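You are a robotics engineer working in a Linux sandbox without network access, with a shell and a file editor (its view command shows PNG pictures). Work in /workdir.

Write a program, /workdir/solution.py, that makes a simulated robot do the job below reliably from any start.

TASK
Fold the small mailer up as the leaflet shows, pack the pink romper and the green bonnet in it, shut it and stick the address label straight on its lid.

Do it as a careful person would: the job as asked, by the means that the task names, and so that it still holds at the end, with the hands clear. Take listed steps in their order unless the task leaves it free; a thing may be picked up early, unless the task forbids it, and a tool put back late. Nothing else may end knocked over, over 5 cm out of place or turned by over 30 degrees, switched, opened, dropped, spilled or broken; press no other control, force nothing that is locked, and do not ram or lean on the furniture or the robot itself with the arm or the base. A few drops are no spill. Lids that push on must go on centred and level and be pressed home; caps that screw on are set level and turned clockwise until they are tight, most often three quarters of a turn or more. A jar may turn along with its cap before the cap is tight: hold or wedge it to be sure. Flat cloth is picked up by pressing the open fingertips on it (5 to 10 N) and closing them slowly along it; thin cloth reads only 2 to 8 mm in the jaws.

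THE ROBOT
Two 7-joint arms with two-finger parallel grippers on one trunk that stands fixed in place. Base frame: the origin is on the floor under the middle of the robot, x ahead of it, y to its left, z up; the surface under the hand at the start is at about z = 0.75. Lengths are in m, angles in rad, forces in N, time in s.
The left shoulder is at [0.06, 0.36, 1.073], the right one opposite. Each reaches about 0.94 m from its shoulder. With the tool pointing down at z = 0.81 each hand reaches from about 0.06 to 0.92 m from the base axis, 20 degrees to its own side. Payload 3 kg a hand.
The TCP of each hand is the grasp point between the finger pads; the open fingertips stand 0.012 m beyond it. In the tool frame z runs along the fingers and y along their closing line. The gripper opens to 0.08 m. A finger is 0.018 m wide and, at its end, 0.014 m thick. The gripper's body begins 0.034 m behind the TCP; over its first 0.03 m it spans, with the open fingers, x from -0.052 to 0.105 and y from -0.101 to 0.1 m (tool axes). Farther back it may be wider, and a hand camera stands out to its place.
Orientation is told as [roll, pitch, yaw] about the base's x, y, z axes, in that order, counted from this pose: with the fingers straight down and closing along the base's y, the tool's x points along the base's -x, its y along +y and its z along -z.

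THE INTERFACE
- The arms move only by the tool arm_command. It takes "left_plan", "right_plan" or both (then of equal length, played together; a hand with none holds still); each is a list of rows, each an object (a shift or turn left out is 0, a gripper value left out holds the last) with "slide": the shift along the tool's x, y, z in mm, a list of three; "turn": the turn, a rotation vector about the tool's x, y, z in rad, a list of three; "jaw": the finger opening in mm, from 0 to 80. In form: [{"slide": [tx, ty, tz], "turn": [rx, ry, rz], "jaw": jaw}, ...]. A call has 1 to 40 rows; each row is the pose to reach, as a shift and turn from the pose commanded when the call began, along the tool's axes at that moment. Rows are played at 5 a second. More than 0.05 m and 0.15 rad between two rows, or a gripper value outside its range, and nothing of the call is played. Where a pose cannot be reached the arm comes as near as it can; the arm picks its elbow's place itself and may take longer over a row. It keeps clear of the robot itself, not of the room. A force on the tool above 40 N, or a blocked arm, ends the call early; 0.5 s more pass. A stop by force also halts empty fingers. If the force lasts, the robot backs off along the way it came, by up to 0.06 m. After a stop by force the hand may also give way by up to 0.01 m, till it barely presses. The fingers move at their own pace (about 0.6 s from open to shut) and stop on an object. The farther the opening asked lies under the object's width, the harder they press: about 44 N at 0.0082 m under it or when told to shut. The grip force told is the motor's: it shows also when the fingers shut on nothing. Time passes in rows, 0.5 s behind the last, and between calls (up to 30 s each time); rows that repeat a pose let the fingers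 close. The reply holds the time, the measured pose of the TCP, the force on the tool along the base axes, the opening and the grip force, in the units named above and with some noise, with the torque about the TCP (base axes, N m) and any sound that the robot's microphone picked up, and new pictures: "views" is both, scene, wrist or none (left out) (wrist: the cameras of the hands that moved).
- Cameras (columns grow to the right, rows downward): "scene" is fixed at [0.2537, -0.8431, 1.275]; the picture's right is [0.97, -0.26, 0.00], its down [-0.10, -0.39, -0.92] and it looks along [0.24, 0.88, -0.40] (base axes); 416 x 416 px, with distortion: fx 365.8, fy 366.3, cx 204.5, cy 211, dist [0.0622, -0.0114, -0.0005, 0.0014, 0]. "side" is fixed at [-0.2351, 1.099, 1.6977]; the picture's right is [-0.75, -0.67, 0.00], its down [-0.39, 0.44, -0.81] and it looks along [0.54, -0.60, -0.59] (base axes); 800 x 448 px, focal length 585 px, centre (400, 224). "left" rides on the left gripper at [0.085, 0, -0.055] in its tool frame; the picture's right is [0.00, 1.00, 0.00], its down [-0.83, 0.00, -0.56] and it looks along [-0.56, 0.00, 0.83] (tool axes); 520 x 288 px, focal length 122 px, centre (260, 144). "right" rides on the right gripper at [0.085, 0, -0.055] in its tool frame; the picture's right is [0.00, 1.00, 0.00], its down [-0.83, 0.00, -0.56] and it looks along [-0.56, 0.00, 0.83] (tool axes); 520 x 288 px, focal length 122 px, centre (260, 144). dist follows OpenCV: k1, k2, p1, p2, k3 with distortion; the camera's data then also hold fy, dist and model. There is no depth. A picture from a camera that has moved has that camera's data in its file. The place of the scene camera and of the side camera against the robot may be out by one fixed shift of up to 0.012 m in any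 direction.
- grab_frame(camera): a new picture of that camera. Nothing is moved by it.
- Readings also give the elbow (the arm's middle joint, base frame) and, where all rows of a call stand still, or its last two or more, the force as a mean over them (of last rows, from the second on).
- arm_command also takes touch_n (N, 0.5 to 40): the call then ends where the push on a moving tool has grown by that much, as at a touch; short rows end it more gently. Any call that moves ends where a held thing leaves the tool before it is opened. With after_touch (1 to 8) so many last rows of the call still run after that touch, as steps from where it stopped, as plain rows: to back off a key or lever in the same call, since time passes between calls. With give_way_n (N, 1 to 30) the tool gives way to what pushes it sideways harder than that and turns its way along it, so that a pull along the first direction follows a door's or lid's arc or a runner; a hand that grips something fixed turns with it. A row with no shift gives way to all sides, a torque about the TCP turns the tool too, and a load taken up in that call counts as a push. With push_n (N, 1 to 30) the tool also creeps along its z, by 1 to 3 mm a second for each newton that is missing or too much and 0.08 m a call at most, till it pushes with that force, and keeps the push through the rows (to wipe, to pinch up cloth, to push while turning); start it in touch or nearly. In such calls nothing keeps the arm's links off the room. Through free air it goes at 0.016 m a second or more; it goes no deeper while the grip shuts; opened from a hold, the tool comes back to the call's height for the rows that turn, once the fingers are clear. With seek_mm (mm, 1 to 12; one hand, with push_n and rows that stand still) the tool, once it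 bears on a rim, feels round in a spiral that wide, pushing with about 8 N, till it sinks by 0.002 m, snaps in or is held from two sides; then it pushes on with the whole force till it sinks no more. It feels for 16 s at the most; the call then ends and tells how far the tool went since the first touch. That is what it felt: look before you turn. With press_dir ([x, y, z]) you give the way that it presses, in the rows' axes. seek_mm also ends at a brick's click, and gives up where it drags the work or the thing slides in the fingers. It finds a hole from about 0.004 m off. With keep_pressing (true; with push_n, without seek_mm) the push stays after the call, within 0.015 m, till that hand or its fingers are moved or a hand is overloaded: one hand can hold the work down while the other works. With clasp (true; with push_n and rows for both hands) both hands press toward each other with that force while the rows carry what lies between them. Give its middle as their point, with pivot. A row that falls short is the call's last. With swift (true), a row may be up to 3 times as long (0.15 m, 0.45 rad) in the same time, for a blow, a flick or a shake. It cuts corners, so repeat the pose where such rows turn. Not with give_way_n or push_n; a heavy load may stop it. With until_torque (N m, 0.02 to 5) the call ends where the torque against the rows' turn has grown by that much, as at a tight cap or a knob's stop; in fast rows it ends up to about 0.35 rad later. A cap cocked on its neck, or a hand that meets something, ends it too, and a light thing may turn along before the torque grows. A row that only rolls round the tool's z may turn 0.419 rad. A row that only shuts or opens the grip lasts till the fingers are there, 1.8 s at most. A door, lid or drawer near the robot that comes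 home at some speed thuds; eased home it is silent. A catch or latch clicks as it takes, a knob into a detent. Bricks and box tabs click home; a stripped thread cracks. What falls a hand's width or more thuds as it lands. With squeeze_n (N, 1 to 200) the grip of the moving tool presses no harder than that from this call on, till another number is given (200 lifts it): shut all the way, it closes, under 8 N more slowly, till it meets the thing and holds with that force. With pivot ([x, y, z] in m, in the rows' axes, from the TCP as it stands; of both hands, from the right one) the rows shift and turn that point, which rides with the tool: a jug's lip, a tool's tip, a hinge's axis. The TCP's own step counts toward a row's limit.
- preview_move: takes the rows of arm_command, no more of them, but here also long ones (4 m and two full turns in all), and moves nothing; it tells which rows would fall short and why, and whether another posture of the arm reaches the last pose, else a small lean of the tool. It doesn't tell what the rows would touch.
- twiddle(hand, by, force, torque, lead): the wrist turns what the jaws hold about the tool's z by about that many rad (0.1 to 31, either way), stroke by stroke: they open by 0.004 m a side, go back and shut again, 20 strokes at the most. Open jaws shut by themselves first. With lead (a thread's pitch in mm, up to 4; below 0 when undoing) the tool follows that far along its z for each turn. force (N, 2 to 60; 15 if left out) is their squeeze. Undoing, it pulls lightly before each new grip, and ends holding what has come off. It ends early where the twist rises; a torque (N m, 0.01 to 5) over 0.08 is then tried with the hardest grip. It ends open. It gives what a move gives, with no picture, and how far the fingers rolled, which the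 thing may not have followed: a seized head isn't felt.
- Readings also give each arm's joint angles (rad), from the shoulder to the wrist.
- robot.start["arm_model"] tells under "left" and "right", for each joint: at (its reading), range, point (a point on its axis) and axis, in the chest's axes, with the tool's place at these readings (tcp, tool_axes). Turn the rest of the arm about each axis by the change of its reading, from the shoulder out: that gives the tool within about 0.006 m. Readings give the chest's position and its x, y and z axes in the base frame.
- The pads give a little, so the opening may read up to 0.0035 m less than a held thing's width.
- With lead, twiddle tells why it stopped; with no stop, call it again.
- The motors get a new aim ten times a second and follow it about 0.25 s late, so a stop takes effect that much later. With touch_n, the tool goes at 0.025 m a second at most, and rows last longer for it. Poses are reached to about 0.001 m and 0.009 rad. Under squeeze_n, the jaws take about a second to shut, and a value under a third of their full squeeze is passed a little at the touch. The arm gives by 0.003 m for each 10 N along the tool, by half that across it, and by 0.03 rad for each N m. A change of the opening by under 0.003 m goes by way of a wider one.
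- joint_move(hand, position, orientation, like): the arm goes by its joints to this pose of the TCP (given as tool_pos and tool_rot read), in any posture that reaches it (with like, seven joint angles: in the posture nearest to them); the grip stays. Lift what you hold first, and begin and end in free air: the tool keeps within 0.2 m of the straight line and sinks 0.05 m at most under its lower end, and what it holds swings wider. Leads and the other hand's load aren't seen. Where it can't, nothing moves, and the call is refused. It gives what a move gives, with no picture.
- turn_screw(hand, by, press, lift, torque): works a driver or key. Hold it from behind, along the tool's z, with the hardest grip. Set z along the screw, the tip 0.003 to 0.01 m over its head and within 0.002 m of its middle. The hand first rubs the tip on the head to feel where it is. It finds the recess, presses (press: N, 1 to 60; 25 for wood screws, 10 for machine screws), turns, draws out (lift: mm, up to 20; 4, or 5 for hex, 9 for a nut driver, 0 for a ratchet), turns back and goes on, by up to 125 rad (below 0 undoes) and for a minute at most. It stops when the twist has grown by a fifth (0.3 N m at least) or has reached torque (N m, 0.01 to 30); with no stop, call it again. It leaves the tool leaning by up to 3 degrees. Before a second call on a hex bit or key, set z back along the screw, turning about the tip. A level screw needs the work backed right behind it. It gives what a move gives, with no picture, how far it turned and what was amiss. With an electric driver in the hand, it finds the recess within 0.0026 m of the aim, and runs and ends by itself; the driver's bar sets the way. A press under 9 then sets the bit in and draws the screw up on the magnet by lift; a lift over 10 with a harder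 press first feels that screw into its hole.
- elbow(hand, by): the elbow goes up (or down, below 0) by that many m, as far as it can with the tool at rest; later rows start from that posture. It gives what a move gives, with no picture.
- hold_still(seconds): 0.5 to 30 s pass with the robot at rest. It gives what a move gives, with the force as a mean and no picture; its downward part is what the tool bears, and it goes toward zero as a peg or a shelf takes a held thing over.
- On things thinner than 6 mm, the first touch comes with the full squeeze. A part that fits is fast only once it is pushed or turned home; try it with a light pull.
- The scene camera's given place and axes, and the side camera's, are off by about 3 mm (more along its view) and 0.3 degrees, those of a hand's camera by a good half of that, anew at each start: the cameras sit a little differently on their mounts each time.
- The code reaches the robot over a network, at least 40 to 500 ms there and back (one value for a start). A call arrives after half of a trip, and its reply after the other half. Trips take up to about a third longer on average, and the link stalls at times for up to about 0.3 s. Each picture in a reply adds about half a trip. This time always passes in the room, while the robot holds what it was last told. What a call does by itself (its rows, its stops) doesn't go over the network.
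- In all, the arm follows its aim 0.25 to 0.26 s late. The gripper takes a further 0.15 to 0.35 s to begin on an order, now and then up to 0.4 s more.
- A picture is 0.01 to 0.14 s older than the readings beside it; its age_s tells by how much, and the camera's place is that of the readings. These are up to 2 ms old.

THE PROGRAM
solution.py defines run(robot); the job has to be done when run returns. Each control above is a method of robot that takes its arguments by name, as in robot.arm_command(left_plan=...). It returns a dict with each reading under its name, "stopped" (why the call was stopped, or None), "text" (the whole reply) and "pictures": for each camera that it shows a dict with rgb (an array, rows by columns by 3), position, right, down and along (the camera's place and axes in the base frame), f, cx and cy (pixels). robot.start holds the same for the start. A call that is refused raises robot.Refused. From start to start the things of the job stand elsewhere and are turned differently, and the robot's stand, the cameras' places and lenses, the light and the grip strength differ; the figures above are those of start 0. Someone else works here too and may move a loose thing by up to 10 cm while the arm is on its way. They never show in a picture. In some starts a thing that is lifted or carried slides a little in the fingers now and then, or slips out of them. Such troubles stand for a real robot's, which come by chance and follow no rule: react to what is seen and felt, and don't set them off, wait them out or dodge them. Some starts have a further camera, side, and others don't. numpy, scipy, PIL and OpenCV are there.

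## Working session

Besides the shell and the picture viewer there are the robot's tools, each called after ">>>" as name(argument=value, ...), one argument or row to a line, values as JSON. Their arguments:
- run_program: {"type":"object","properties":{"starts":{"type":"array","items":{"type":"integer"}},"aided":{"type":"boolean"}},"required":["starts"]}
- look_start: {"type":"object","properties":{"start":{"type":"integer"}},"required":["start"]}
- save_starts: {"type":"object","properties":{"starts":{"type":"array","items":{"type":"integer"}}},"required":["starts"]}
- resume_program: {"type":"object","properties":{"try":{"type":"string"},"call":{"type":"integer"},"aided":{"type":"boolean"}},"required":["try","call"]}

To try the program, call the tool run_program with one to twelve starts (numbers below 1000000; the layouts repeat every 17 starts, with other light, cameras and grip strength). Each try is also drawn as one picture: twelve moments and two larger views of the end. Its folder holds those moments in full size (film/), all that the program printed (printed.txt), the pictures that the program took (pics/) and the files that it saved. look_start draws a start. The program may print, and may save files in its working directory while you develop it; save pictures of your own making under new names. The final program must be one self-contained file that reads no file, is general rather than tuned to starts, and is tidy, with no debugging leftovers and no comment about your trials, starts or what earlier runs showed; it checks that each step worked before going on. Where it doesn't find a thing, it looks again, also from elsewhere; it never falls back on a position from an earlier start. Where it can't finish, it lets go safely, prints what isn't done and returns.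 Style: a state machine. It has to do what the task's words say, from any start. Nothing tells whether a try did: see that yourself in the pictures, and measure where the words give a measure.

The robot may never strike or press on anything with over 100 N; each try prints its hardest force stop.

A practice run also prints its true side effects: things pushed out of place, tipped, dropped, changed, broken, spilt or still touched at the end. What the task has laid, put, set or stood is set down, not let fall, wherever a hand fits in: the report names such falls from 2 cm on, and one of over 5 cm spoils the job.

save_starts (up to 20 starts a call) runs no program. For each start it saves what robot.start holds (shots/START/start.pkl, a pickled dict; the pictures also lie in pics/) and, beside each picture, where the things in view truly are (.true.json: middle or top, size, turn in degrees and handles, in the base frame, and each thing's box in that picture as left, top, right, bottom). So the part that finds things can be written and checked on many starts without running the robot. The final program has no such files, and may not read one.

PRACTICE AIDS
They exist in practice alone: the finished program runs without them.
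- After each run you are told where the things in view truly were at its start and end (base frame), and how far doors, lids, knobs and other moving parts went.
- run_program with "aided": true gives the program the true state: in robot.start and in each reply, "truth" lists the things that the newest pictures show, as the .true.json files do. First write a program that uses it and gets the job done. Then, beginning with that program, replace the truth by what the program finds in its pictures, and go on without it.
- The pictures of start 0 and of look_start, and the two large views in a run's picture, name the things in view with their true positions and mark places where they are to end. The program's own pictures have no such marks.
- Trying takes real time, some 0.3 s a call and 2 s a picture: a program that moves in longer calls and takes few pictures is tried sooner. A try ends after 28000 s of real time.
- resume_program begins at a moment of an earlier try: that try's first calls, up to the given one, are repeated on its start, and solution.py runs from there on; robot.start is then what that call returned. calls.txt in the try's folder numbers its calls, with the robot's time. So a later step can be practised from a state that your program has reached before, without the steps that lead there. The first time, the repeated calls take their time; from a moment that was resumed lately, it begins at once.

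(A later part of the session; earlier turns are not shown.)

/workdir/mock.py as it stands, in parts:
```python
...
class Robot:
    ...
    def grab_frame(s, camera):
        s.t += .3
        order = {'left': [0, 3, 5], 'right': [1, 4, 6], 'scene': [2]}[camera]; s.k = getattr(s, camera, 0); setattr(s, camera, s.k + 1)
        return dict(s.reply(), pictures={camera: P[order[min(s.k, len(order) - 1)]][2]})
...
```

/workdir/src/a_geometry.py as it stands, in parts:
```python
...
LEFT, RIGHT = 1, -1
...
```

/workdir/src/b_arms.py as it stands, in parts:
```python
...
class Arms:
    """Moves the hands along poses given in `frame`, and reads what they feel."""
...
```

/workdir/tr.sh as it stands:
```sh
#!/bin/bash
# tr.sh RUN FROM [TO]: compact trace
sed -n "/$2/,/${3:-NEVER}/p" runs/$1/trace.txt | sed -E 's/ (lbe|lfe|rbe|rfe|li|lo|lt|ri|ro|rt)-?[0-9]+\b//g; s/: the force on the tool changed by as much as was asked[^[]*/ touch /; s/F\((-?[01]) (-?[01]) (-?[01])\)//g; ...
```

>>> resume_program(
  try="072_start43",
  call=337,
  aided=true,
)

```text
start 43: the program ran to its end; ended at 829 s after 45 calls; force stops 0; side effects: none; picture: runs/074_start43/film.png
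truly, at the start (base frame, m): small mailer middle [0.488, -0.049, 0.751], turned -91.0 degrees; pink romper middle [0.526, 0.274, 0.758], turned 7.0 degrees; small mailer inside top [0.492, -0.049, 0.753], turned -91.0 degrees; green bonnet middle [0.495, 0.393, 0.759], turned 9.0 degrees; address label middle [0.458, -0.452, 0.825], turned -81.0 degrees; bagged navy top middle [0.767, 0.377, 0.782], turned -88.0 degrees; label feeder middle [0.501, -0.445, 0.787], turned -81.0 degrees; small mailer right inner wall middle [0.484, -0.256, 0.751], turned to -0.0 degrees (shut 90.0, open 0.0); small mailer right wall top middle [0.485, -0.221, 0.751], turned to -0.0 degrees (shut 90.0, open 0.0); small mailer right back ear middle [0.565, -0.171, 0.751], turned to 0.0 degrees (shut 90.0, open 0.0); small mailer right lid wing middle [0.646, -0.167, 0.751], turned to 0.0 degrees (shut 90.0, open 0.0); small mailer right outer wall middle [0.485, -0.185, 0.751], turned to -0.0 degrees (shut 90.0, open 0.0); small mailer left inner wall middle [0.492, 0.158, 0.751], turned to -0.0 degrees (shut 90.0, open 0.0); small mailer left wall top middle [0.491, 0.123, 0.751], turned to -0.0 degrees (shut 90.0, open 0.0); bagged checked shirt middle [0.822, 0.391, 0.763], turned -89.0 degrees; small mailer left lid wing middle [0.65, 0.064, 0.751], turned to 0.0 degrees (shut 90.0, open 0.0)
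truly, at the end (base frame, m): address label middle [0.562, -0.061, 0.816], turned -90.0 degrees; small mailer right wall top middle [0.561, -0.146, 0.817], turned to 85.7 degrees (shut 90.0, open 0.0); small mailer left wall top middle [0.556, 0.054, 0.817], turned to 86.2 degrees (shut 90.0, open 0.0); small mailer right lid wing middle [0.563, -0.138, 0.791], turned to 89.5 degrees (shut 90.0, open 0.0); small mailer right outer wall middle [0.561, -0.149, 0.784], turned to 89.6 degrees (shut 90.0, open 0.0); small mailer right front ear middle [0.531, -0.147, 0.784], turned to 89.4 degrees (shut 90.0, open 0.0); small mailer left lid wing middle [0.559, 0.047, 0.791], turned to 89.1 degrees (shut 90.0, open 0.0); small mailer left outer wall middle [0.556, 0.058, 0.784], turned to 89.6 degrees (shut 90.0, open 0.0); small mailer right inner wall middle [0.561, -0.142, 0.785], turned to 93.6 degrees (shut 90.0, open 0.0); small mailer left front ear middle [0.526, 0.054, 0.784], turned to 89.4 degrees (shut 90.0, open 0.0); small mailer left inner wall middle [0.556, 0.051, 0.785], turned to 93.1 degrees (shut 90.0, open 0.0); small mailer lid middle [0.559, -0.046, 0.814], turned to 92.4 degrees (shut 90.0, open 0.0); small mailer tuck flap middle [0.513, -0.047, 0.783], turned to 87.0 degrees (shut 90.0, open 0.0); small mailer front wall middle [0.507, -0.047, 0.784], turned to 84.9 degrees (shut 90.0, open 0.0); small mailer back wall middle [0.607, -0.045, 0.784], turned to 90.5 degrees (shut 90.0, open 0.0); label feeder middle [0.5, -0.445, 0.787], turned -82.0 degrees
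truly, parts that move: small mailer right inner wall turns from 90 (shut) to 0 (open) degrees: -0 at the start, -0 to 93.6 on the way, 93.6 at the end; small mailer right wall top turns from 90 (shut) to 0 (open) degrees: -0 at the start, -0 to 85.8 on the way, 85.7 at the end; small mailer right back ear turns from 90 (shut) to 0 (open) degrees: 0 at the start, 0 to 0 on the way, 0 at the end; small mailer right lid wing turns from 90 (shut) to 0 (open) degrees: 0 at the start, 0 to 89.5 on the way, 89.5 at the end; small mailer right outer wall turns from 90 (shut) to 0 (open) degrees: -0 at the start, -0 to 89.6 on the way, 89.6 at the end; small mailer left inner wall turns from 90 (shut) to 0 (open) degrees: -0 at the start, -0 to 93.1 on the way, 93.1 at the end; small mailer left wall top turns from 90 (shut) to 0 (open) degrees: -0 at the start, -0 to 86.2 on the way, 86.2 at the end; small mailer left lid wing turns from 90 (shut) to 0 (open) degrees: 0 at the start, 0 to 89.1 on the way, 89.1 at the end
The mailer is packed, shut and labelled.
END rub_label t=828 wall=100
```

```bash
cd /workdir && W=220 ./tr.sh 074_start43 1 25; ls runs/074_start43 runs/074_start43/pics | head -60; sed -n 1,200p dev/harness.py
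```

```text
338 t771 lay_label:1625  L(41.2 138.8 134.6)w0.0  [fr85 lw89 LID92 tu88 lab(459 -454 161) y8 t53]
339 t773 lay_label:1626  R(-29.8 -1.7 175.9)w0.5  [fr85 lw89 LID92 tu88 lab(558 -45 163) y0 t52]
340 t775 lay_label:1628  R(-29.8 -1.7 120.7)w0.5  [fr85 lw89 LID92 tu88 lab(557 -46 108) y0 t53]
   LABEL got [-1.2 -3.4 -1.5] true ([-0.1, -5.2, -1.3], 0.0, 53)
342 t776 lay_label:1635  L(40.4 229.7 220.2)w0.0  [ba91 fr85 lw89 LID92 tu88 lab(557 -46 107) y0 t53]
343 t779 lay_label:1636  R(-27.9 -0.2 96.3)w0.5  [ba91 fr85 lw89 LID92 tu88 lab(559 -39 87) y2 t41]
344 t781 lay_label:1637  R(-27.7 11.5 105.7)w30.3  [ba91 fr85 lw89 LID92 tu88 lab(559 -39 86) y0 t41]
345 t783 lay_label:1638  R(-27.6 -4.5 78.0)w30.3  [ba91 fr85 lw89 LID92 tu88 lab(560 -61 79) y-1 t20]
346 t785 lay_label:1640  R(-27.1 -9.4 69.3)w30.3 STOP stopped in row 5 (right hand) touch [ba91 fr85 lw89 LID92 tu88 lab(560 -66 75) y0 t3]
347 t786 lay_label:1642  R(-26.7 -8.8 67.1)F(-2 -1 8)w30.3  [ba91 fr85 lw89 LID92 tu88 lab(560 -65 74) y0 t3]
348 t789 lay_label:1644  R(-26.6 -26.7 68.2)F(-0 3 6)w70.3  [ba91 fr85 lw89 LID92 tu88 lab(561 -60 66) y0 t3]
349 t791 lay_label:1646  R(-27.1 -57.3 163.8)w69.8
== rub_label call 349 t=791 wall 45
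350 t793 park:1045 joint_move r(-36.2 -220.0 258.0)w69.8
351 t795 park:1045 joint_move l(-34.8 246.1 258.3)w0.0
352 t797 lfa:1052  L(-19.9 190.6 214.5)w0.0 R(-20.3 -189.5 214.7)w0.2
   LOOK 353 0.4s err(-2.4 0.8 -0.2) mis 0.005/0.005 LID-5  true(557.8 -45.2 1.1) ba91 fr85 lw89 LID92 rw90 tu88
   LABEL got [  3.8 -12.2  -2.5] true ([5.5, -15.6, 66.0], -0.9, 3)
357 t799 rub_label:1658  R(-20.6 -290.1 230.6)w0.2  [ba91 fr85 lw89 LID92 rw90 tu88 lab(561 -60 66) y0 t3]
358 t801 rub_label:1660  L(-29.3 -0.9 128.8)w20.0
359 t802 rub_label:1662  L(-28.9 -1.4 83.7)w20.0
360 t804 rub_label:1663  L(-28.7 -0.6 65.7)w20.0 STOP stopped in row 9 (left hand) touch [ba91 fr85 lw89 LID92 rw90 tu87 lab(561 -60 66) y0 t3]
361 t806 rub_label:1664  L(-28.1 -1.1 65.5)F(-3 2 8)w20.3  [ba91 fr85 lw89 LID92 rw90 tu87 lab(561 -61 66) y0 t3]
362 t807 rub_label:1665  L(-28.4 -0.6 78.2)w20.2  [ba91 fr85 lw89 LID92 rw90 tu87 lab(561 -60 66) y0 t3]
363 t807 rub_label:1662  L(-10.1 0.5 79.1)w20.2
364 t810 rub_label:1663  L(-10.2 0.4 66.3)w20.2 STOP stopped in row 7 (left hand) touch [ba91 fr85 lw89 LID92 rw90 tu87 lab(562 -60 66) y0 t3]
365 t811 rub_label:1664  L(-9.8 0.2 66.2)F(-2 1 7)w20.3  [ba91 fr85 lw89 LID92 rw90 tu87 lab(562 -61 66) y0 t3]
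366 t812 rub_label:1665  L(-10.5 0.9 79.1)w20.1
367 t813 rub_label:1662  L(9.3 0.9 79.1)w20.1
368 t814 rub_label:1663  L(9.9 0.4 67.4)w20.1 STOP stopped in row 6 (left hand) touch [ba90 fr85 lw89 LID92 rw90 tu87 lab(562 -61 66) y0 t3]
369 t816 rub_label:1664  L(10.3 -0.0 67.2)F(-3 2 10)w19.9
370 t817 rub_label:1665  L(9.5 -0.1 80.6)w20.0
371 t818 rub_label:1662  L(28.6 0.1 79.3)w20.0
372 t820 rub_label:1663  L(29.5 0.0 68.6)w20.0 STOP stopped in row 7 (left hand) touch 
373 t821 rub_label:1664  L(29.3 0.2 68.4)F(-1 0 8)w20.0
374 t822 rub_label:1665  L(29.2 0.6 81.2)w20.0
375 t823 rub_label:1666  L(29.9 30.9 180.8)w20.0
376 t825 park:1045 joint_move l(-31.7 243.6 258.0)w20.0  [fr85 lw89 LID92 rw90 lab(562 -61 66) y0 t3]
377 t826 park:1045 joint_move r(-38.6 -219.3 258.1)w0.2  [ba90 fr85 lw89 LID92 rw90 tu87 lab(562 -61 66) y0 t3]
378 t828 lfa:1052  L(-19.5 189.2 215.6)w0.0 R(-19.8 -189.9 214.6)w0.2
   LOOK 379 0.5s err(-2.3 1.3 -0.3) mis 0.005/0.003 LID-7  true(558.5 -45.8 1.3) ba90 fr85 lw89 LID92 rw90 tu87
   LABEL got [  3.8 -10.4  -2. ] true ([5.5, -16.6, 66.0], -1.0, 3)
runs/074_start43:
calls.txt
film
film.png
joints.txt
looks.pkl
pics
printed.txt
solution.py
states.json
trace.txt

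runs/074_start43/pics:
384_left.json
384_left.png
396_left.json
396_left.png
397_right.json
397_right.png
398_scene.json
398_scene.png
399_left.json
399_left.png
422_left.json
422_left.png
423_right.json
423_right.png
424_scene.json
424_scene.png
425_left.json
425_left.png


# ======================================================================================= development harness
import json, pickle, sys, time, traceback
TRUE_NAME = {'small mailer': 'floor', 'front wall': 'front', 'back wall': 'back', 'lid': 'lid', 'tuck flap': 'tuck'}
for _s in ('left', 'right'):
    for _a, _b in (('front ear', 'front ear'), ('back ear', 'back ear'), ('lid wing', 'wing'), ('outer wall', 'outer'), ('wall top', 'top'), ('inner wall', 'inner')):
        TRUE_NAME[_s + ' ' + _a] = _s + ' ' + _b
_ab = lambda n: ''.join(w[0] for w in n.split()) if ' ' in n else {'lid': 'LID'}.get(n, n[:2])
def note(s): open('trace.txt', 'a').write(s + '\n')
def truth_of(r): return {t['name'].replace('small mailer ', ''): t for t in r.get('truth') or []}

def true_mailer(T, like):
    m = like.copy()
    for n, t in T.items():
        if n in TRUE_NAME and 'now' in t: m.folds[TRUE_NAME[n]] = t['now']
    if 'yaw' in T.get('small mailer', {}): m.folds['floor'] = T['small mailer']['tilt']; m.yaw = (T['small mailer']['yaw'] + 180) % 180 - 90
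    for _ in range(2):
        P = Mailer(0, 0, m.yaw, m.folds).panel_places(); A, W = [], []
        for n, t in T.items():
            k = TRUE_NAME.get(n)
            if k in ('floor', 'front', 'back', 'left outer', 'right outer') or (k and 'ear' not in k and 'wing' not in k and abs(m.folds[PANELS[k][0]]) < 1 and abs(m.folds[PANELS[PANELS[k][0]][0] or 'floor']) < 1 and m.folds['floor'] < 1 and m.folds['back'] < 1):
                h = PANELS[k][1]; A.append((P[k][0] @ (*h, 1.25) + P[k][1])[:2]); W.append(np.array(t.get('pivot', t['centre'])[:2]) * 1000)
        if not A: return m
        A, W = np.array(A), np.array(W); a, w = A - A.mean(0), W - W.mean(0)
        m.x, m.y = W.mean(0) - A.mean(0)
        if len(A) > 2: m.yaw += math.degrees(math.atan2((a[:, 0] * w[:, 1] - a[:, 1] * w[:, 0]).sum(), (a * w).sum()))
    return m

def folds_text(T):
    s = ' '.join('%s%.0f' % (_ab(TRUE_NAME[n]), t['now']) for n, t in sorted(T.items(), key=lambda p: TRUE_NAME.get(p[0], '')) if n in TRUE_NAME and 'now' in t and abs(t['now']) > 0.6)
    if 'yaw' in T.get('small mailer', {}):
        m = T['small mailer']; s += ' box(%.0f %.0f %.0f) y%.0f t%d' % (*(np.array(m['centre']) * 1000 - (0, 0, 751)), (m['yaw'] + 180) % 180 - 90, m['tilt'])
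    return s

class Proxy:
    def __init__(self, robot, calls):
        self._robot, self.start, self.Refused, self.calls, self.job = robot, robot.start, robot.Refused, calls, None
        self.T = {}; self.said = self.state = ''
    def __getattr__(self, name):
        f = getattr(self._robot, name)
        def call(**kw):
            where = []; fr = sys._getframe(1)
            while fr:
                if isinstance(fr.f_locals.get('self'), Job): where.append('%s:%d' % (fr.f_code.co_name, fr.f_lineno))
                fr = fr.f_back
            try: r = f(**kw)
            except self.Refused as e:
                note('   REFUSED %s %s' % (name, e)); raise
            self.calls += 1
            self.T = truth_of(r)
            if name == 'grab_frame': self.frames.append((self.calls, kw['camera'], self.T)); return r
            s = '%d t%.0f %s %s' % (self.calls, r.get('t', 0), where[0] if where else '', '' if name == 'arm_command' else name)
            if name == 'preview_move': note(s + ' ' + r['text'][:200].replace('\n', ' ')); return r
            F = self.job.arms.frame
            open('joints.txt', 'a').write('%d %s %s %s %s\n' % (self.calls, r['left_joint angles'], r['left_elbow'], r['right_joint angles'], r['right_elbow']))
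            for side, h in SIDE.items():
                R = Rotation.from_euler('xyz', r[h + '_tool_rot']).as_matrix() @ DOWN
                p = F.from_base(np.array(r[h + '_tool_pos']) * 1000 + R @ FINGERTIP); force = np.array(r[h + '_wrist_force']) @ F.axes
                if h + '_plan' in kw or kw.get('hand') == h or np.linalg.norm(force) > 2:
                    s += ' %s(%.1f %.1f %.1f)F(%.0f %.0f %.0f)w%.1f' % (h[0].upper() if h + '_plan' in kw else h[0], *p, *force, r[h + '_width'] * 1000)
            if r['stopped']: s += ' STOP ' + r['stopped'][:150]
            for l in r['text'].split('\n'):
                if 'heard' in l or 'out of reach' in l: s += ' | ' + l[:220]
            ft = folds_text(self.T); t = self.T.get('address label')
            if t and 'label' in self.state: ft += ' lab(%.0f %.0f %.0f) y%.0f t%s' % (*(np.array(t['centre']) * 1000 - (0, 0, 750)), t.get('yaw', 999) + 90, t.get('tilt'))
            if ft != self.said: s += '  [' + ft + ']'; self.said = ft
            note(s)
            return r
        return call

def plain(m): return m and (m.x, m.y, m.yaw, dict(getattr(m, 'folds', {})))

class DevEyes(Eyes):
    log = []
    def views(self, *cameras):
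        self.robot.frames = []
        hands = [tuple(self.arms.measured(side).opened(self.arms.width(side))) for side in SIDE]
        views = super().views(*cameras)
        self.T = {}
        for v, (n, c, T) in zip(views, self.robot.frames):
            v.rec = (n, c, hands, v.mount.copy(), plain(self.table_edge)); self.T.update(T)
        self.last_views = views
        return views
    def record(self, kind, views, **kw):
        self.log.append(dict(kind=kind, state=self.robot.state, views=[v.rec for v in views], truth=self.T, **kw)); pickle.dump(self.log, open('looks.pkl', 'wb'))
    def calibrate(self, blank, views):
        got = super().calibrate(blank, views); self.record('calibrate', views, got=plain(got))
        if self.T:
            t = true_mailer(self.T, got); note('   CAL err %.1f %.1f %.1f' % (got.x - t.x, got.y - t.y, got.yaw - t.yaw))
        return got
    def mailer(self, expected, views, folds, *more, **kw):
        t0 = time.process_time()
        try: got = super().mailer(expected, views, folds, *more, **kw)
        except Trouble as e:
            got = None; error = e
        self.record('mailer', views, expected=plain(expected), folds=folds, got=plain(got), more=(more, kw))
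        s = '   LOOK %d %.1fs' % (views[0].rec[0], time.process_time() - t0)
        if not self.T:
            if not got: raise error
            note(s + ' (%.1f %.1f %.1f) mis %.3f ' % (got.x, got.y, got.yaw, mismatch(got, views)) + ' '.join('%s%.0f' % (_ab(n), got.folds[n]) for n in folds)); return got
        t = true_mailer(self.T, expected); bad = not got
        if got:
            e = (*(got.origin - t.origin)[:2], got.yaw - t.yaw); fe = {n: got.folds[n] - t.folds[n] for n in folds}
            s += ' err(%.1f %.1f %.1f) mis %.3f/%.3f ' % (*e, mismatch(got, views), mismatch(t, views)) + ' '.join('%s%+.0f' % (_ab(n), v) for n, v in fe.items())
            bad = math.hypot(*e[:2]) > 3.5 or abs(e[2]) > 1.5 or any(abs(v) > (5 if n in ('front', 'back', 'lid', 'floor') else 10) for n, v in fe.items())
        note(s + (' FALLBACK' if bad and FALL else '') + '  true(%.1f %.1f %.1f) %s' % (t.x, t.y, t.yaw, folds_text(self.T)))
        if bad and FALL: return Mailer(t.x, t.y, t.yaw, {**expected.folds, **{n: t.folds[n] for n in folds}})
        if not got: raise error
        return got
    def garment(self, colour, near, span):
        got = super().garment(colour, near, span); self.record('garment', self.last_views, colour=colour, near=plain(near), span=span, got=got and plain(got[0]))
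        t = self.T.get({'pink': 'pink romper', 'green': 'green bonnet'}[colour])
        note('   GARMENT %s got %s true %s' % (colour, got and np.round(plain(got[0])[:3]), t and (t['centre'], t.get('yaw', 90) - 90, t.get('tilt'))))
        return got
    def packed(self, colour, box):
        got = super().packed(colour, box); self.record('packed', self.last_views, colour=colour, box=plain(box), got=got)
        note('   PACKED %s %.0f %s' % (colour, got, [(np.round(box.from_base(np.array(t['centre']) * 1000)).tolist(), t.get('yaw', 90) - 90, t.get('tilt'), t.get('foot_top_z')) for n, t in self.T.items() if n in ('pink romper', 'green bonnet')]))
        return got
    def said(self, plane, got, **kw):
        self.record('label', self.last_views, plane=(plane.origin, plane.axes), got=got, **kw)
        t = self.T.get('address label')
        note('   LABEL got %s true %s' % (got and np.round(got, 1), t and (np.round((np.array(t['centre']) * 1000 - plane.origin) @ plane.axes, 1).tolist(), round(t.get('yaw', 999) + 90 - heading(*plane.axes[:2, 0]), 1), t.get('tilt'))))
    def label(self, camera, near, span, turn, height):
        got = super().label(camera, near, span, turn, height)
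        self.said(near, got and (*near.from_base(got.origin)[:2], got.yaw - near.yaw), span=span, turn=turn, height=height)
        return got
    def held_label(self, camera, plane):
        got = super().held_label(camera, plane); self.said(plane, got, span=18, turn=24, height=0)
        return got

def snapshot(job):
    keep = {k: v for k, v in vars(job).items() if k not in ('arms', 'eyes', 'box', 'put_down') and isinstance(v, (int, float, str, bool, dict, list, tuple))}
    return json.loads(json.dumps(dict(box=plain(job.box), mounts={c: m.tolist() for c, m in job.eyes.mounts.items()}, edge=plain(job.eyes.table_edge),
                jaws=[job.arms.aims[s].jaw for s in SIDE], keep=keep), default=float))

def run(robot):
    R = None
    if robot.start['t'] > 0:
        here = np.r_[robot.start['left_tool_pos'], robot.start['right_tool_pos']]
        R = min(RESUMES, key=lambda r: abs(r['t'] - robot.start['t']) * 0.001 + np.linalg.norm(here - r['at']))
    proxy = Proxy(robot, R['call'] if R else 0)
    job = proxy.job = Job(proxy); job.eyes = DevEyes(proxy, job.arms)
    if R:
        job.place_box(Mailer(*R['box'])); job.eyes.table_edge = Frame(*R['edge'][:3]); vars(job).update(R['keep'])
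        for c, m in R['mounts'].items(): job.eyes.mounts[c][:] = m
        for s, j in zip(SIDE, R['jaws']): job.arms.aims[s] = job.arms.aims[s].opened(j)
    saved, clock = [], time.time()
    class Done(BaseException): pass
    def wrap(name):
        f = getattr(job, name)
        def state():
            proxy.state = name; r = job.arms.reply
            note('== %s call %d t=%.0f wall %.0f' % (name, proxy.calls, r['t'], time.time() - clock))
            if job.box:
                saved.append(dict(snapshot(job), state=name, call=proxy.calls, t=r['t'], at=list(r['left_tool_pos']) + list(r['right_tool_pos']))); json.dump(saved, open('states.json', 'w'))
            if name == STOP_AT: raise Done
            try: return f()
            except Trouble as e:
                note('!! TROUBLE ' + str(e)); print('TROUBLE', name, proxy.calls, str(e)[:140])
                if not RECOVER: job.eyes.views(*ALL_CAMERAS); note('   ' + folds_text(job.eyes.T)); raise Done
                raise
        setattr(job, name, state)
    for name in STATE_NAMES: wrap(name)
    try: job.run(R['state']) if R else job.run()
    except Done: pass
    except Exception: note(traceback.format_exc()); print(traceback.format_exc()[-400:])
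    print('END', proxy.state, 't=%.0f wall=%.0f' % (job.arms.reply['t'], time.time() - clock))
```

View /workdir/runs/074_start43/film.png

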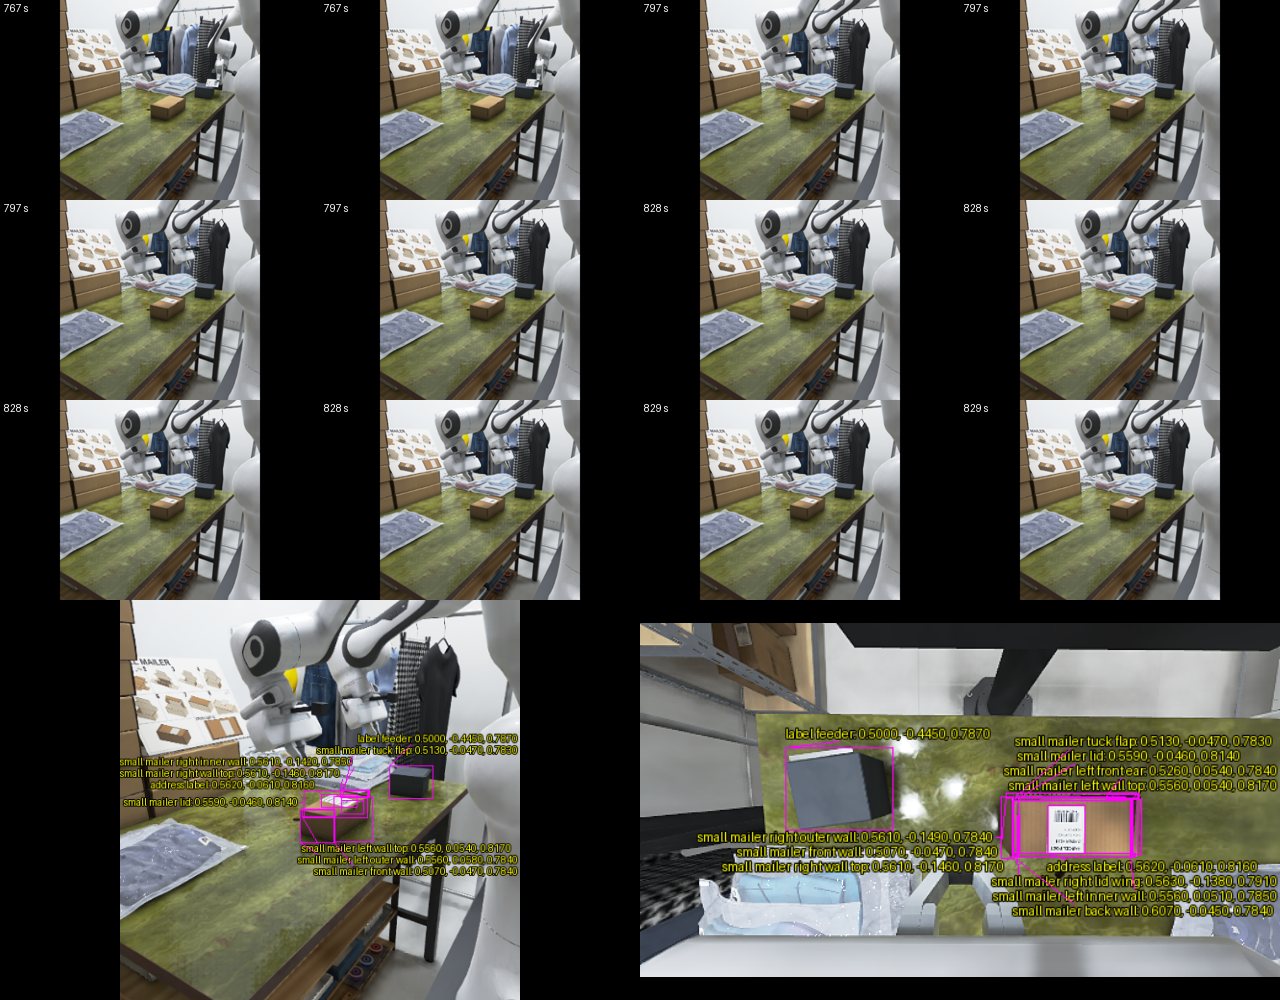

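```bash
cd /workdir && for d in runs/072_*; do echo "$d"; awk '/== lay_label/,0' $d/trace.txt | grep -E "lay_label|LOOK|LABEL" | sed -e 's/F([^)]*)//g' -e 's/\[.*lab(/lab(/' | grep -E "lab\(|LOOK|LABEL" | cut -c1-130 | awk 'NR>2' | tail -n 14 | grep -v "joint_move" ; done 2>&1 | head -150
```

```text
runs/072_start34
   LABEL got [ 0.4 -5.4 -2.5] true ([1.4, -5.9, -1.3], -3.1, 53)
358 t837 lay_label:1625  R(-29.0 1.0 115.0)w0.3  lab(551 59 102) y0 t53]
   LABEL got [-0.  -0.4  0.5] true ([1.2, -0.4, -1.2], 0.1, 53)
360 t839 lay_label:1632  R(-30.0 2.0 96.2)w0.3  lab(550 64 87) y0 t39]
361 t841 lay_label:1633  R(-28.6 12.3 105.5)w30.3  lab(552 64 87) y0 t41]
362 t844 lay_label:1634  R(-28.1 -4.5 75.8)w30.3  lab(552 57 80) y0 t20]
363 t846 lay_label:1636  R(-27.4 -7.0 69.6)w30.3 STOP stopped in row 5 (right hand): the force on the tool changed by as much as w
364 t847 lay_label:1638  R(-27.6 -7.0 68.7)w30.2  lab(552 55 73) y2 t2]
365 t850 lay_label:1640  R(-27.9 -25.2 68.7)w70.6  lab(552 60 66) y2 t3]
366 t852 lay_label:1642  R(-29.4 -55.7 166.8)w70.6  lab(552 59 66) y2 t3]
   LOOK 370 0.3s err(-1.3 0.3 -0.4) mis 0.000/0.000 LID+0  true(548.3 56.0 0.3) lbe89 lfe89 li95 lo90 lt84 lw89 rfe89 ri96 ro90 rt
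   LABEL got [3.8 3.8 0. ] true ([5.0, 2.7, 66.0], 2.1, 3)
   LOOK 396 0.6s err(-1.0 0.3 -0.2) mis 0.000/0.000 LID+1  true(549.0 55.0 1.1) lbe89 lfe89 li95 lo90 lt85 lw89 rfe89 ri96 ro90 rt
   LABEL got [4.2 3.4 0. ] true ([5.1, 2.6, 66.0], 2.1, 3)
runs/072_start36
   LABEL got [-1.6 -0.8  2. ] true ([-0.3, -1.6, -0.8], 3.5, 51)
365 t854 lay_label:1625  R(-29.7 2.1 115.2)w0.5  lab(556 62 104) y2 t50]
   LABEL got [-0.4 -0.  -0.5] true ([0.8, -0.9, -0.8], 0.6, 50)
367 t856 lay_label:1632  R(-29.3 2.6 96.0)w0.5  lab(556 67 88) y3 t50]
368 t858 lay_label:1633  R(-28.4 13.9 104.9)w30.2  lab(557 66 87) y2 t44]
369 t862 lay_label:1634  R(-30.1 -3.3 77.8)w30.2  lab(550 70 81) y15 t32]
370 t863 lay_label:1636  R(-29.3 -4.7 69.9)w30.2 STOP stopped in row 5 (right hand): the force on the tool changed by as much as w
371 t865 lay_label:1638  R(-28.4 -4.6 69.2)w30.2  lab(553 69 72) y14 t4]
372 t868 lay_label:1640  R(-28.5 -22.6 70.6)w69.7  lab(553 70 66) y14 t3]
373 t870 lay_label:1642  R(-27.2 -54.1 165.9)w69.6  lab(553 69 66) y14 t3]
   LOOK 377 0.4s err(-1.8 -0.3 0.1) mis 0.000/0.000 LID-1  true(555.3 55.7 0.8) lbe89 lfe89 li94 lo90 lt86 lw89 rbe89 rfe89 ri96 r
   LABEL got [-0.6 14.4 12.5] true ([-0.3, 13.6, 66.0], 13.0, 3)
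   LOOK 403 0.4s err(-1.5 0.1 0.2) mis 0.000/0.000 LID-5  true(555.0 55.7 0.6) lbe89 lfe89 li94 lo90 lt86 lw89 rbe89 rfe89 ri96 ro
   LABEL got [-1.  15.8 11.5] true ([0.7, 13.2, 66.0], 13.3, 3)
runs/072_start37
runs/072_start39
332 t778 lay_label:1625  R(-29.1 -1.6 119.2)w0.5  lab(558 -94 105) y2 t53]
   LABEL got [-0.4 -2.6  0. ] true ([0.5, -2.8, -1.0], 1.5, 53)
334 t781 lay_label:1632  R(-30.0 -0.3 97.9)w0.5  lab(557 -89 87) y2 t43]
335 t783 lay_label:1633  R(-30.3 12.0 108.2)w29.5  lab(556 -88 88) y1 t45]
336 t786 lay_label:1634  R(-30.4 -5.8 78.9)w29.5  lab(558 -95 80) y-1 t28]
337 t788 lay_label:1636  R(-29.0 -10.2 67.4)w29.5 STOP stopped in row 5 (right hand): the force on the tool changed by as much as 
339 t792 lay_label:1640  R(-28.9 -28.5 67.9)w69.8  lab(560 -96 66) y1 t3]
340 t794 lay_label:1642  R(-29.5 -59.3 164.2)w69.8  lab(559 -98 66) y1 t3]
   LOOK 344 0.3s err(-2.4 0.6 -0.3) mis 0.017/0.020 LID+0  true(558.0 -99.0 1.1) lbe89 lfe89 li92 lo90 lt87 lw89 rbe89 rfe89 ri94 
   LABEL got [ 3.4  2.4 -1. ] true ([3.4, 0.3, 66.0], 0.2, 3)
   LOOK 370 0.4s err(-2.3 0.9 -0.0) mis 0.019/0.021 LID-1  true(559.0 -100.0 1.1) lbe89 lfe89 li92 lo90 lt87 lw89 rfe89 ri94 ro90 
   LABEL got [ 3.8  2.4 -1.5] true ([3.3, 0.0, 66.0], -0.1, 3)
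runs/072_start40
   LABEL got [-0.8 -1.2  5.5] true ([-0.8, -1.4, -1.3], 8.9, 54)
336 t759 lay_label:1625  R(-29.9 0.2 116.3)w0.1  lab(552 -47 103) y0 t54]
   LABEL got [-0.   0.4 -0.5] true ([0.2, 0.3, -1.0], -1.1, 54)
338 t762 lay_label:1632  R(-29.9 0.0 96.6)w0.1  lab(552 -43 86) y1 t42]
339 t764 lay_label:1633  R(-29.9 11.7 106.6)w30.0  lab(552 -43 87) y1 t44]
340 t766 lay_label:1634  R(-30.3 -6.1 77.5)w30.0  lab(551 -66 79) y0 t20]
341 t768 lay_label:1636  R(-30.1 -9.4 67.0)w30.0 STOP stopped in row 5 (right hand): the force on the tool changed by as much as w
342 t769 lay_label:1638  R(-30.5 -8.7 66.4)w29.9  lab(552 -68 75) y1 t3]
343 t772 lay_label:1640  R(-29.9 -25.4 68.2)w70.2  lab(553 -62 66) y0 t3]
344 t774 lay_label:1642  R(-29.5 -58.2 163.9)w70.2  lab(552 -63 66) y0 t3]
   LOOK 348 0.4s err(-3.3 -0.9 0.2) mis 0.023/0.021 LID-3  true(553.0 -49.3 0.6) lbe89 lfe89 li93 lo90 lt87 lw89 LID92 rbe89 rfe89
   LABEL got [  2.  -11.6  -1.5] true ([2.1, -12.8, 66.0], -0.8, 3)
   LOOK 374 0.5s err(-2.4 -0.4 0.3) mis 0.022/0.021 LID-4  true(554.0 -51.0 0.6) lbe89 lfe89 li93 lo90 lt86 lw89 LID93 rbe89 rfe89
   LABEL got [  2.  -11.8  -2. ] true ([2.2, -13.6, 66.0], -0.8, 3)
runs/072_start41
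   LABEL got [-1.2 -0.8 -1. ] true ([-0.2, -2.1, -0.6], -1.4, 53)
351 t844 lay_label:1632  R(-27.9 -1.9 100.9)w0.1  lab(561 13 88) y2 t46]
352 t846 lay_label:1633  R(-28.7 9.8 110.4)w29.8  lab(561 12 88) y1 t47]
353 t849 lay_label:1634  R(-28.0 -7.8 80.7)w29.8  lab(563 -12 79) y1 t21]
354 t851 lay_label:1636  R(-27.8 -13.4 67.4)w29.6  lab(563 -14 75) y2 t3]
355 t852 lay_label:1638  R(-27.7 -12.9 66.9)w29.2  lab(563 -15 75) y2 t3]
356 t855 lay_label:1640  R(-27.4 -31.8 68.3)w70.6  lab(563 -12 66) y2 t3]
357 t858 lay_label:1642  R(-28.2 -62.7 164.9)w70.1  lab(563 -12 66) y2 t3]
   LOOK 361 0.4s err(-1.2 0.7 0.4) mis 0.001/0.001 LID-0  true(560.3 2.0 1.9) lbe89 lfe89 li91 lo90 lt88 lw89 rfe89 ri94 ro90 rt86
   LABEL got [  3.  -12.6   0. ] true ([3.3, -14.8, 66.0], -0.3, 3)
   LOOK 387 0.4s err(-0.6 0.6 0.4) mis 0.001/0.001 LID-0  true(561.0 1.3 1.7) lfe89 li91 lo90 lt88 lw89 rbe89 rfe89 ri94 ro90 rt86
   LABEL got [  3.4 -13.    0. ] true ([4.1, -15.1, 66.0], -0.1, 3)
runs/072_start42
351 t923 lay_label:1625  R(-30.3 -1.3 120.8)w0.1  lab(556 -74 107) y3 t53]
   LABEL got [ 1.  -2.6  0.5] true ([2.0, -3.3, -0.9], 1.1, 53)
353 t926 lay_label:1632  R(-31.0 -0.2 98.3)w0.1  lab(555 -69 88) y3 t43]
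354 t928 lay_label:1633  R(-31.7 12.2 107.8)w30.2  lab(555 -69 88) y1 t43]
355 t931 lay_label:1634  R(-30.3 -5.7 79.1)w30.2  lab(557 -92 80) y0 t19]
356 t933 lay_label:1636  R(-31.1 -9.9 68.7)w30.1 STOP stopped in row 5 (right hand): the force on the tool changed by as much as w
357 t935 lay_label:1638  R(-31.0 -9.7 66.7)w29.6  lab(556 -95 75) y0 t3]
358 t938 lay_label:1640  R(-30.4 -28.2 67.9)w70.4  lab(557 -92 66) y0 t3]
359 t941 lay_label:1642  R(-30.5 -59.0 165.0)w70.2  lab(557 -92 66) y0 t3]
   LOOK 363 0.7s err(-1.7 0.5 0.2) mis 0.001/0.000 LID-0  true(554.0 -78.0 1.1) lbe89 lfe89 li93 lo90 lt87 lw89 rfe89 ri92 ro90 rt
   LABEL got [  3.8 -13.   -2.5] true ([4.4, -14.6, 66.0], -1.4, 3)
   LOOK 389 0.5s err(-2.0 0.8 0.2) mis 0.000/0.000 LID-0  true(555.7 -79.0 1.4) lbe89 lfe89 li93 lo90 lt87 lw89 rfe89 ri92 ro90 rt
   LABEL got [  4.6 -13.   -3. ] true ([4.9, -15.0, 66.0], -1.6, 3)
runs/072_start43
340 t769 lay_label:1625  R(-30.7 -0.0 121.3)w0.1  lab(557 -43 107) y3 t53]
   LABEL got [-1.2 -2.2  0. ] true ([0.6, -3.0, -1.4], 2.8, 53)
342 t772 lay_label:1632  R(-29.1 1.3 100.2)w0.1  lab(559 -38 89) y2 t46]
343 t773 lay_label:1633  R(-29.0 11.9 109.5)w30.2  lab(559 -39 89) y1 t47]
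344 t776 lay_label:1634  R(-28.5 -5.1 78.9)w30.2  lab(560 -62 80) y-1 t21]
345 t778 lay_label:1636  R(-28.7 -9.2 69.0)w30.2 STOP stopped in row 6 (right hand): the force on the tool changed by as much as w
346 t779 lay_label:1638  R(-28.5 -8.1 66.7)w29.9  lab(560 -66 73) y0 t3]
347 t782 lay_label:1640  R(-27.7 -25.8 67.6)w70.2  lab(561 -63 66) y-1 t3]
348 t784 lay_label:1642  R(-27.5 -57.3 163.7)w69.9  lab(561 -64 66) y-1 t3]
   LOOK 352 0.4s err(-2.5 0.4 -0.1) mis 0.009/0.009 LID+2  true(559.0 -50.3 0.0) lfe89 li88 lo90 lt91 lw89 rbe89 rfe89 ri93 ro90 r
   LABEL got [  3.4 -10.4  -2. ] true ([4.5, -14.1, 66.0], -0.9, 3)
   LOOK 378 0.4s err(-1.5 0.4 -0.3) mis 0.008/0.007 LID-1  true(559.3 -51.3 0.3) lfe89 li88 lo90 lt91 lw89 rbe89 rfe89 ri93 ro90 r
   LABEL got [ 3.8 -9.2 -2. ] true ([5.1, -14.1, 66.0], -1.0, 3)
runs/072_start44
   LABEL got [-0.8 -3.   3.5] true ([0.2, -3.1, -1.6], 5.9, 53)
342 t874 lay_label:1625  R(-30.4 0.6 115.8)w0.4  lab(553 58 103) y1 t54]
   LABEL got [-0.   0.4  0.5] true ([1.0, -0.1, -1.4], 1.0, 54)
344 t878 lay_label:1632  R(-30.1 1.8 96.4)w0.4  lab(553 63 87) y0 t43]
345 t880 lay_label:1633  R(-30.8 13.3 105.6)w30.4  lab(552 64 87) y0 t43]
346 t882 lay_label:1634  R(-30.3 -4.6 77.3)w30.4  lab(554 57 80) y-2 t28]
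347 t884 lay_label:1636  R(-29.1 -8.3 67.5)w30.3 STOP stopped in row 5 (right hand): the force on the tool changed by as much as w
348 t886 lay_label:1638  R(-29.0 -7.9 66.6)w30.2  lab(555 52 72) y0 t3]
349 t889 lay_label:1640  R(-30.0 -26.6 67.9)w70.1  lab(555 56 66) y0 t3]
350 t892 lay_label:1642  R(-30.6 -55.8 163.8)w69.7  lab(555 56 66) y0 t3]
   LOOK 354 0.4s err(-2.7 -0.0 0.1) mis 0.000/0.000 LID-0  true(553.0 53.7 0.0) lbe89 lfe89 li91 lo90 lt88 lw89 rfe89 ri95 ro90 rt
   LABEL got [ 3.8  2.8 -1. ] true ([4.7, 2.4, 66.0], -0.1, 3)
   LOOK 380 0.4s err(-2.8 0.7 -0.4) mis 0.000/0.000 LID-2  true(553.7 53.3 0.3) lfe89 li91 lo90 lt88 lw89 rbe89 rfe89 ri95 ro90 rt
   LABEL got [ 3.4  3.2 -1. ] true ([5.2, 2.0, 66.0], 0.1, 3)
runs/072_start45
   LABEL got [-0.8 -3.  -2. ] true ([0.6, -4.5, -1.7], -2.0, 53)
360 t850 lay_label:1625  R(-29.1 -0.3 117.8)w0.3  lab(559 58 104) y5 t53]
   LABEL got [ 0.4 -0.   0. ] true ([2.2, -2.0, -1.7], 1.9, 53)
362 t852 lay_label:1632  R(-29.4 0.4 99.2)w0.3  lab(558 63 88) y5 t45]
363 t854 lay_label:1633  R(-29.2 11.1 109.3)w29.8  lab(557 64 89) y7 t45]
364 t857 lay_label:1634  R(-28.9 -6.5 79.7)w29.8  lab(559 58 81) y5 t27]
365 t859 lay_label:1636  R(-29.5 -10.9 67.7)w29.7 STOP stopped in row 6 (right hand): the force on the tool changed by as much as 
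366 t861 lay_label:1638  R(-29.1 -10.8 66.9)w29.4  lab(559 54 72) y7 t3]
367 t864 lay_label:1640  R(-28.8 -29.6 68.5)w70.1  lab(560 56 66) y7 t3]
368 t866 lay_label:1642  R(-29.4 -59.7 164.8)w69.8  lab(559 56 66) y7 t3]
   LOOK 372 0.5s err(-2.2 0.3 0.2) mis 0.000/0.000 LID-0  true(558.7 54.0 3.1) lbe89 lfe89 li90 lo90 lt89 lw89 rbe89 rfe89 ri92 ro
   LABEL got [1.6 4.2 2.5] true ([2.6, 1.6, 66.0], 3.7, 3)
   LOOK 398 0.5s err(-2.4 0.6 0.0) mis 0.000/0.000 LID-0  true(558.7 54.0 3.1) lbe89 lfe89 li90 lo90 lt89 lw89 rbe89 rfe89 ri92 ro
   LABEL got [2.  3.8 3. ] true ([2.8, 1.2, 66.0], 3.9, 3)
runs/072_start48
342 t860 lay_label:1625  R(-29.5 -1.8 120.0)w0.2  lab(557 -82 105) y3 t53]
   LABEL got [-0.  -1.8  1. ] true ([0.8, -2.1, -1.5], 2.3, 53)
344 t863 lay_label:1632  R(-29.0 -0.5 98.5)w0.2  lab(558 -77 87) y2 t44]
345 t865 lay_label:1633  R(-28.6 12.0 107.7)w30.0  lab(558 -75 87) y1 t44]
346 t868 lay_label:1634  R(-29.6 -5.9 78.2)w30.0  lab(559 -83 79) y-1 t27]
347 t870 lay_label:1636  R(-29.0 -9.6 67.3)w29.8 STOP stopped in row 6 (right hand): the force on the tool changed by as much as w
349 t875 lay_label:1640  R(-28.4 -28.0 67.9)w69.8  lab(560 -84 66) y0 t3]
350 t877 lay_label:1642  R(-29.2 -58.7 163.8)w69.3  lab(560 -85 66) y0 t3]
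   LOOK 354 0.5s err(-1.1 -0.2 0.2) mis 0.000/0.000 LID+0  true(556.7 -85.0 0.8) lbe89 lfe89 li90 lo90 lt89 lw89 rfe89 ri95 ro90 r
   LABEL got [ 3.8  1.6 -2.5] true ([4.4, 0.1, 66.0], -1.0, 3)
   LOOK 380 0.6s err(-0.2 0.3 0.0) mis 0.000/0.000 LID+0  true(557.7 -86.3 0.8) lfe89 li91 lo90 lt89 lw89 rbe89 rfe89 ri95 ro90 rt
   LABEL got [ 4.2  1.2 -2.5] true ([4.6, -0.1, 66.0], -0.9, 3)
runs/072_start49
   LABEL got [-2.6 -2.2  4.5] true ([-1.2, -2.6, -1.5], 7.9, 53)
342 t773 lay_label:1625  R(-27.7 3.0 115.9)w0.3  lab(563 -44 104) y3 t53]
   LABEL got [-0.4 -0.4 -0.5] true ([1.6, -1.3, -1.2], 0.8, 53)
344 t776 lay_label:1632  R(-27.4 2.6 98.0)w0.3  lab(563 -40 89) y4 t44]
345 t777 lay_label:1633  R(-27.6 13.7 108.2)w29.6  lab(563 -41 89) y3 t46]
346 t780 lay_label:1634  R(-27.4 -3.3 78.7)w29.6  lab(564 -62 81) y1 t21]
```

```bash
cd /workdir && cat build.py | head -60; ls dev; cat > /tmp/x_lab.py <<'E'

_move = Arms.move
def _spy(self, side, *poses, **how):
    st = getattr(self.robot, 'state', '')
    if st == 'lay_label' and side == RIGHT and len(poses) == 5:
        for p in poses:
            r = _move(self, side, p, **how)
            self.robot.grab_frame(camera='right')
        return r
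    r = _move(self, side, *poses, **how)
    if st == 'lay_label' and side == RIGHT:
        self.robot.frames = []
        self.robot.grab_frame(camera='right')
    return r
Arms.move = _spy
E
python3 build.py fall=0 recover=1 stop=rub_label extra=/tmp/x_lab.py resume=072_start43:lay_label,072_start41:lay_label,072_start39:lay_label
```

```text
"""build.py [final] [stop=STATE] [fall=0] [recover=1] [resume=RUN:STATE[:k],...] [extra=file]"""
import sys, glob, json, re
opt = dict(a.split('=') if '=' in a else (a, 1) for a in sys.argv[1:])
parts = [open(f).read().strip('\n') for f in sorted(glob.glob('/workdir/src/*.py'))]
src = parts[0]
for p in parts[1:]: src += ('\n\n' if p.startswith(' ') else '\n\n\n') + p
src += '\n'
if 'final' not in opt:
    R = []
    for spec in filter(None, opt.get('resume', '').split(',')):
        run, state, *k = spec.split(':'); d, = glob.glob('/workdir/runs/%s*/states.json' % run if '_' not in run else '/workdir/runs/%s/states.json' % run)
        s = [s for s in json.load(open(d)) if s['state'] == state][int(k[0]) if k else 0]; R.append(s); print(d.split('/')[-2], state, 'call', s['call'], 't', s['t'])
    names = sorted(set(re.findall(r"return '([a-z_]+)'", src[src.index('class Job'):])) | {'survey'})
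    names = [n for n in names if 'def %s(self)' % n in src]
    src += open('/workdir/dev/harness.py').read() + '\nRESUMES = %r\nSTOP_AT = %r\nFALL = %s\nRECOVER = %s\nSTATE_NAMES = %r\n' % (R, opt.get('stop'), opt.get('fall', 1), opt.get('recover', 0), names)
    if 'extra' in opt: src += open(opt['extra']).read()
open('/workdir/solution.py', 'w').write(src)
compile(src, 'solution.py', 'exec')
arm.py
audit.py
base.py
data.py
e1.py
e10.py
e11.py
e12.py
e13.py
e14.py
e15.py
e16.py
e17.py
e18.py
e19.py
e2.py
e20.py
e21.py
e22.py
e23.py
e3.py
e4.py
e5.py
e6.py
e7.py
e8.py
e9.py
harness.py
lab0.py
lab1.py
looks.py
model.py
obst.py
ov.py
pc.py
score.py
steps.py
steps2.py
survey.py
x1.py
x2.py
072_start43 lay_label call 337 t 762.7
072_start41 lay_label call 346 t 835.6
072_start39 lay_label call 329 t 771.6
```

>>> resume_program(
  try="072_start43",
  call=337,
  aided=true,
)

```text
start 43: the program ran to its end; ended at 797 s after 29 calls; force stops 0; side effects: none; picture: runs/075_start43/film.png
truly, at the start (base frame, m): small mailer middle [0.488, -0.049, 0.751], turned -91.0 degrees; pink romper middle [0.526, 0.274, 0.758], turned 7.0 degrees; small mailer inside top [0.492, -0.049, 0.753], turned -91.0 degrees; green bonnet middle [0.495, 0.393, 0.759], turned 9.0 degrees; address label middle [0.458, -0.452, 0.825], turned -81.0 degrees; bagged navy top middle [0.767, 0.377, 0.782], turned -88.0 degrees; label feeder middle [0.501, -0.445, 0.787], turned -81.0 degrees; small mailer right inner wall middle [0.484, -0.256, 0.751], turned to -0.0 degrees (shut 90.0, open 0.0); small mailer right wall top middle [0.485, -0.221, 0.751], turned to -0.0 degrees (shut 90.0, open 0.0); small mailer right back ear middle [0.565, -0.171, 0.751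], turned to 0.0 degrees (shut 90.0, open 0.0); small mailer right lid wing middle [0.646, -0.167, 0.751], turned to 0.0 degrees (shut 90.0, open 0.0); small mailer right outer wall middle [0.485, -0.185, 0.751], turned to -0.0 degrees (shut 90.0, open 0.0); small mailer left inner wall middle [0.492, 0.158, 0.751], turned to -0.0 degrees (shut 90.0, open 0.0); small mailer left wall top middle [0.491, 0.123, 0.751], turned to -0.0 degrees (shut 90.0, open 0.0); bagged checked shirt middle [0.822, 0.391, 0.763], turned -89.0 degrees; small mailer left lid wing middle [0.65, 0.064, 0.751], turned to 0.0 degrees (shut 90.0, open 0.0)
truly, at the end (base frame, m): address label middle [0.562, -0.048, 0.816], turned -91.0 degrees; small mailer right wall top middle [0.559, -0.146, 0.817], turned to 85.8 degrees (shut 90.0, open 0.0); small mailer lid middle [0.558, -0.046, 0.814], turned to 92.0 degrees (shut 90.0, open 0.0); small mailer right inner wall middle [0.559, -0.143, 0.785], turned to 93.6 degrees (shut 90.0, open 0.0); small mailer right outer wall middle [0.559, -0.15, 0.784], turned to 89.6 degrees (shut 90.0, open 0.0); small mailer front wall middle [0.506, -0.047, 0.784], turned to 84.9 degrees (shut 90.0, open 0.0); small mailer tuck flap middle [0.512, -0.047, 0.783], turned to 87.4 degrees (shut 90.0, open 0.0); small mailer back wall middle [0.605, -0.045, 0.784], turned to 90.8 degrees (shut 90.0, open 0.0); small mailer left wall top middle [0.556, 0.054, 0.817], turned to 86.2 degrees (shut 90.0, open 0.0); small mailer left lid wing middle [0.558, 0.046, 0.791], turned to 89.1 degrees (shut 90.0, open 0.0); small mailer left inner wall middle [0.556, 0.05, 0.785], turned to 93.1 degrees (shut 90.0, open 0.0); small mailer left front ear middle [0.526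, 0.053, 0.784], turned to 89.4 degrees (shut 90.0, open 0.0); small mailer left outer wall middle [0.556, 0.057, 0.784], turned to 89.6 degrees (shut 90.0, open 0.0); bagged navy top middle [0.767, 0.377, 0.782], turned -88.0 degrees; label feeder middle [0.5, -0.445, 0.787], turned -82.0 degrees; bagged checked shirt middle [0.822, 0.391, 0.763], turned -89.0 degrees
truly, parts that move: small mailer right inner wall turns from 90 (shut) to 0 (open) degrees: -0 at the start, -0 to 93.6 on the way, 93.6 at the end; small mailer right wall top turns from 90 (shut) to 0 (open) degrees: -0 at the start, -0 to 85.8 on the way, 85.8 at the end; small mailer right back ear turns from 90 (shut) to 0 (open) degrees: 0 at the start, 0 to 0 on the way, 0 at the end; small mailer right lid wing turns from 90 (shut) to 0 (open) degrees: 0 at the start, 0 to 0 on the way, 0 at the end; small mailer right outer wall turns from 90 (shut) to 0 (open) degrees: -0 at the start, -0 to 89.6 on the way, 89.6 at the end; small mailer left inner wall turns from 90 (shut) to 0 (open) degrees: -0 at the start, -0 to 93.1 on the way, 93.1 at the end; small mailer left wall top turns from 90 (shut) to 0 (open) degrees: -0 at the start, -0 to 86.2 on the way, 86.2 at the end; small mailer left lid wing turns from 90 (shut) to 0 (open) degrees: 0 at the start, 0 to 89.1 on the way, 89.1 at the end
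END rub_label t=796 wall=82
```

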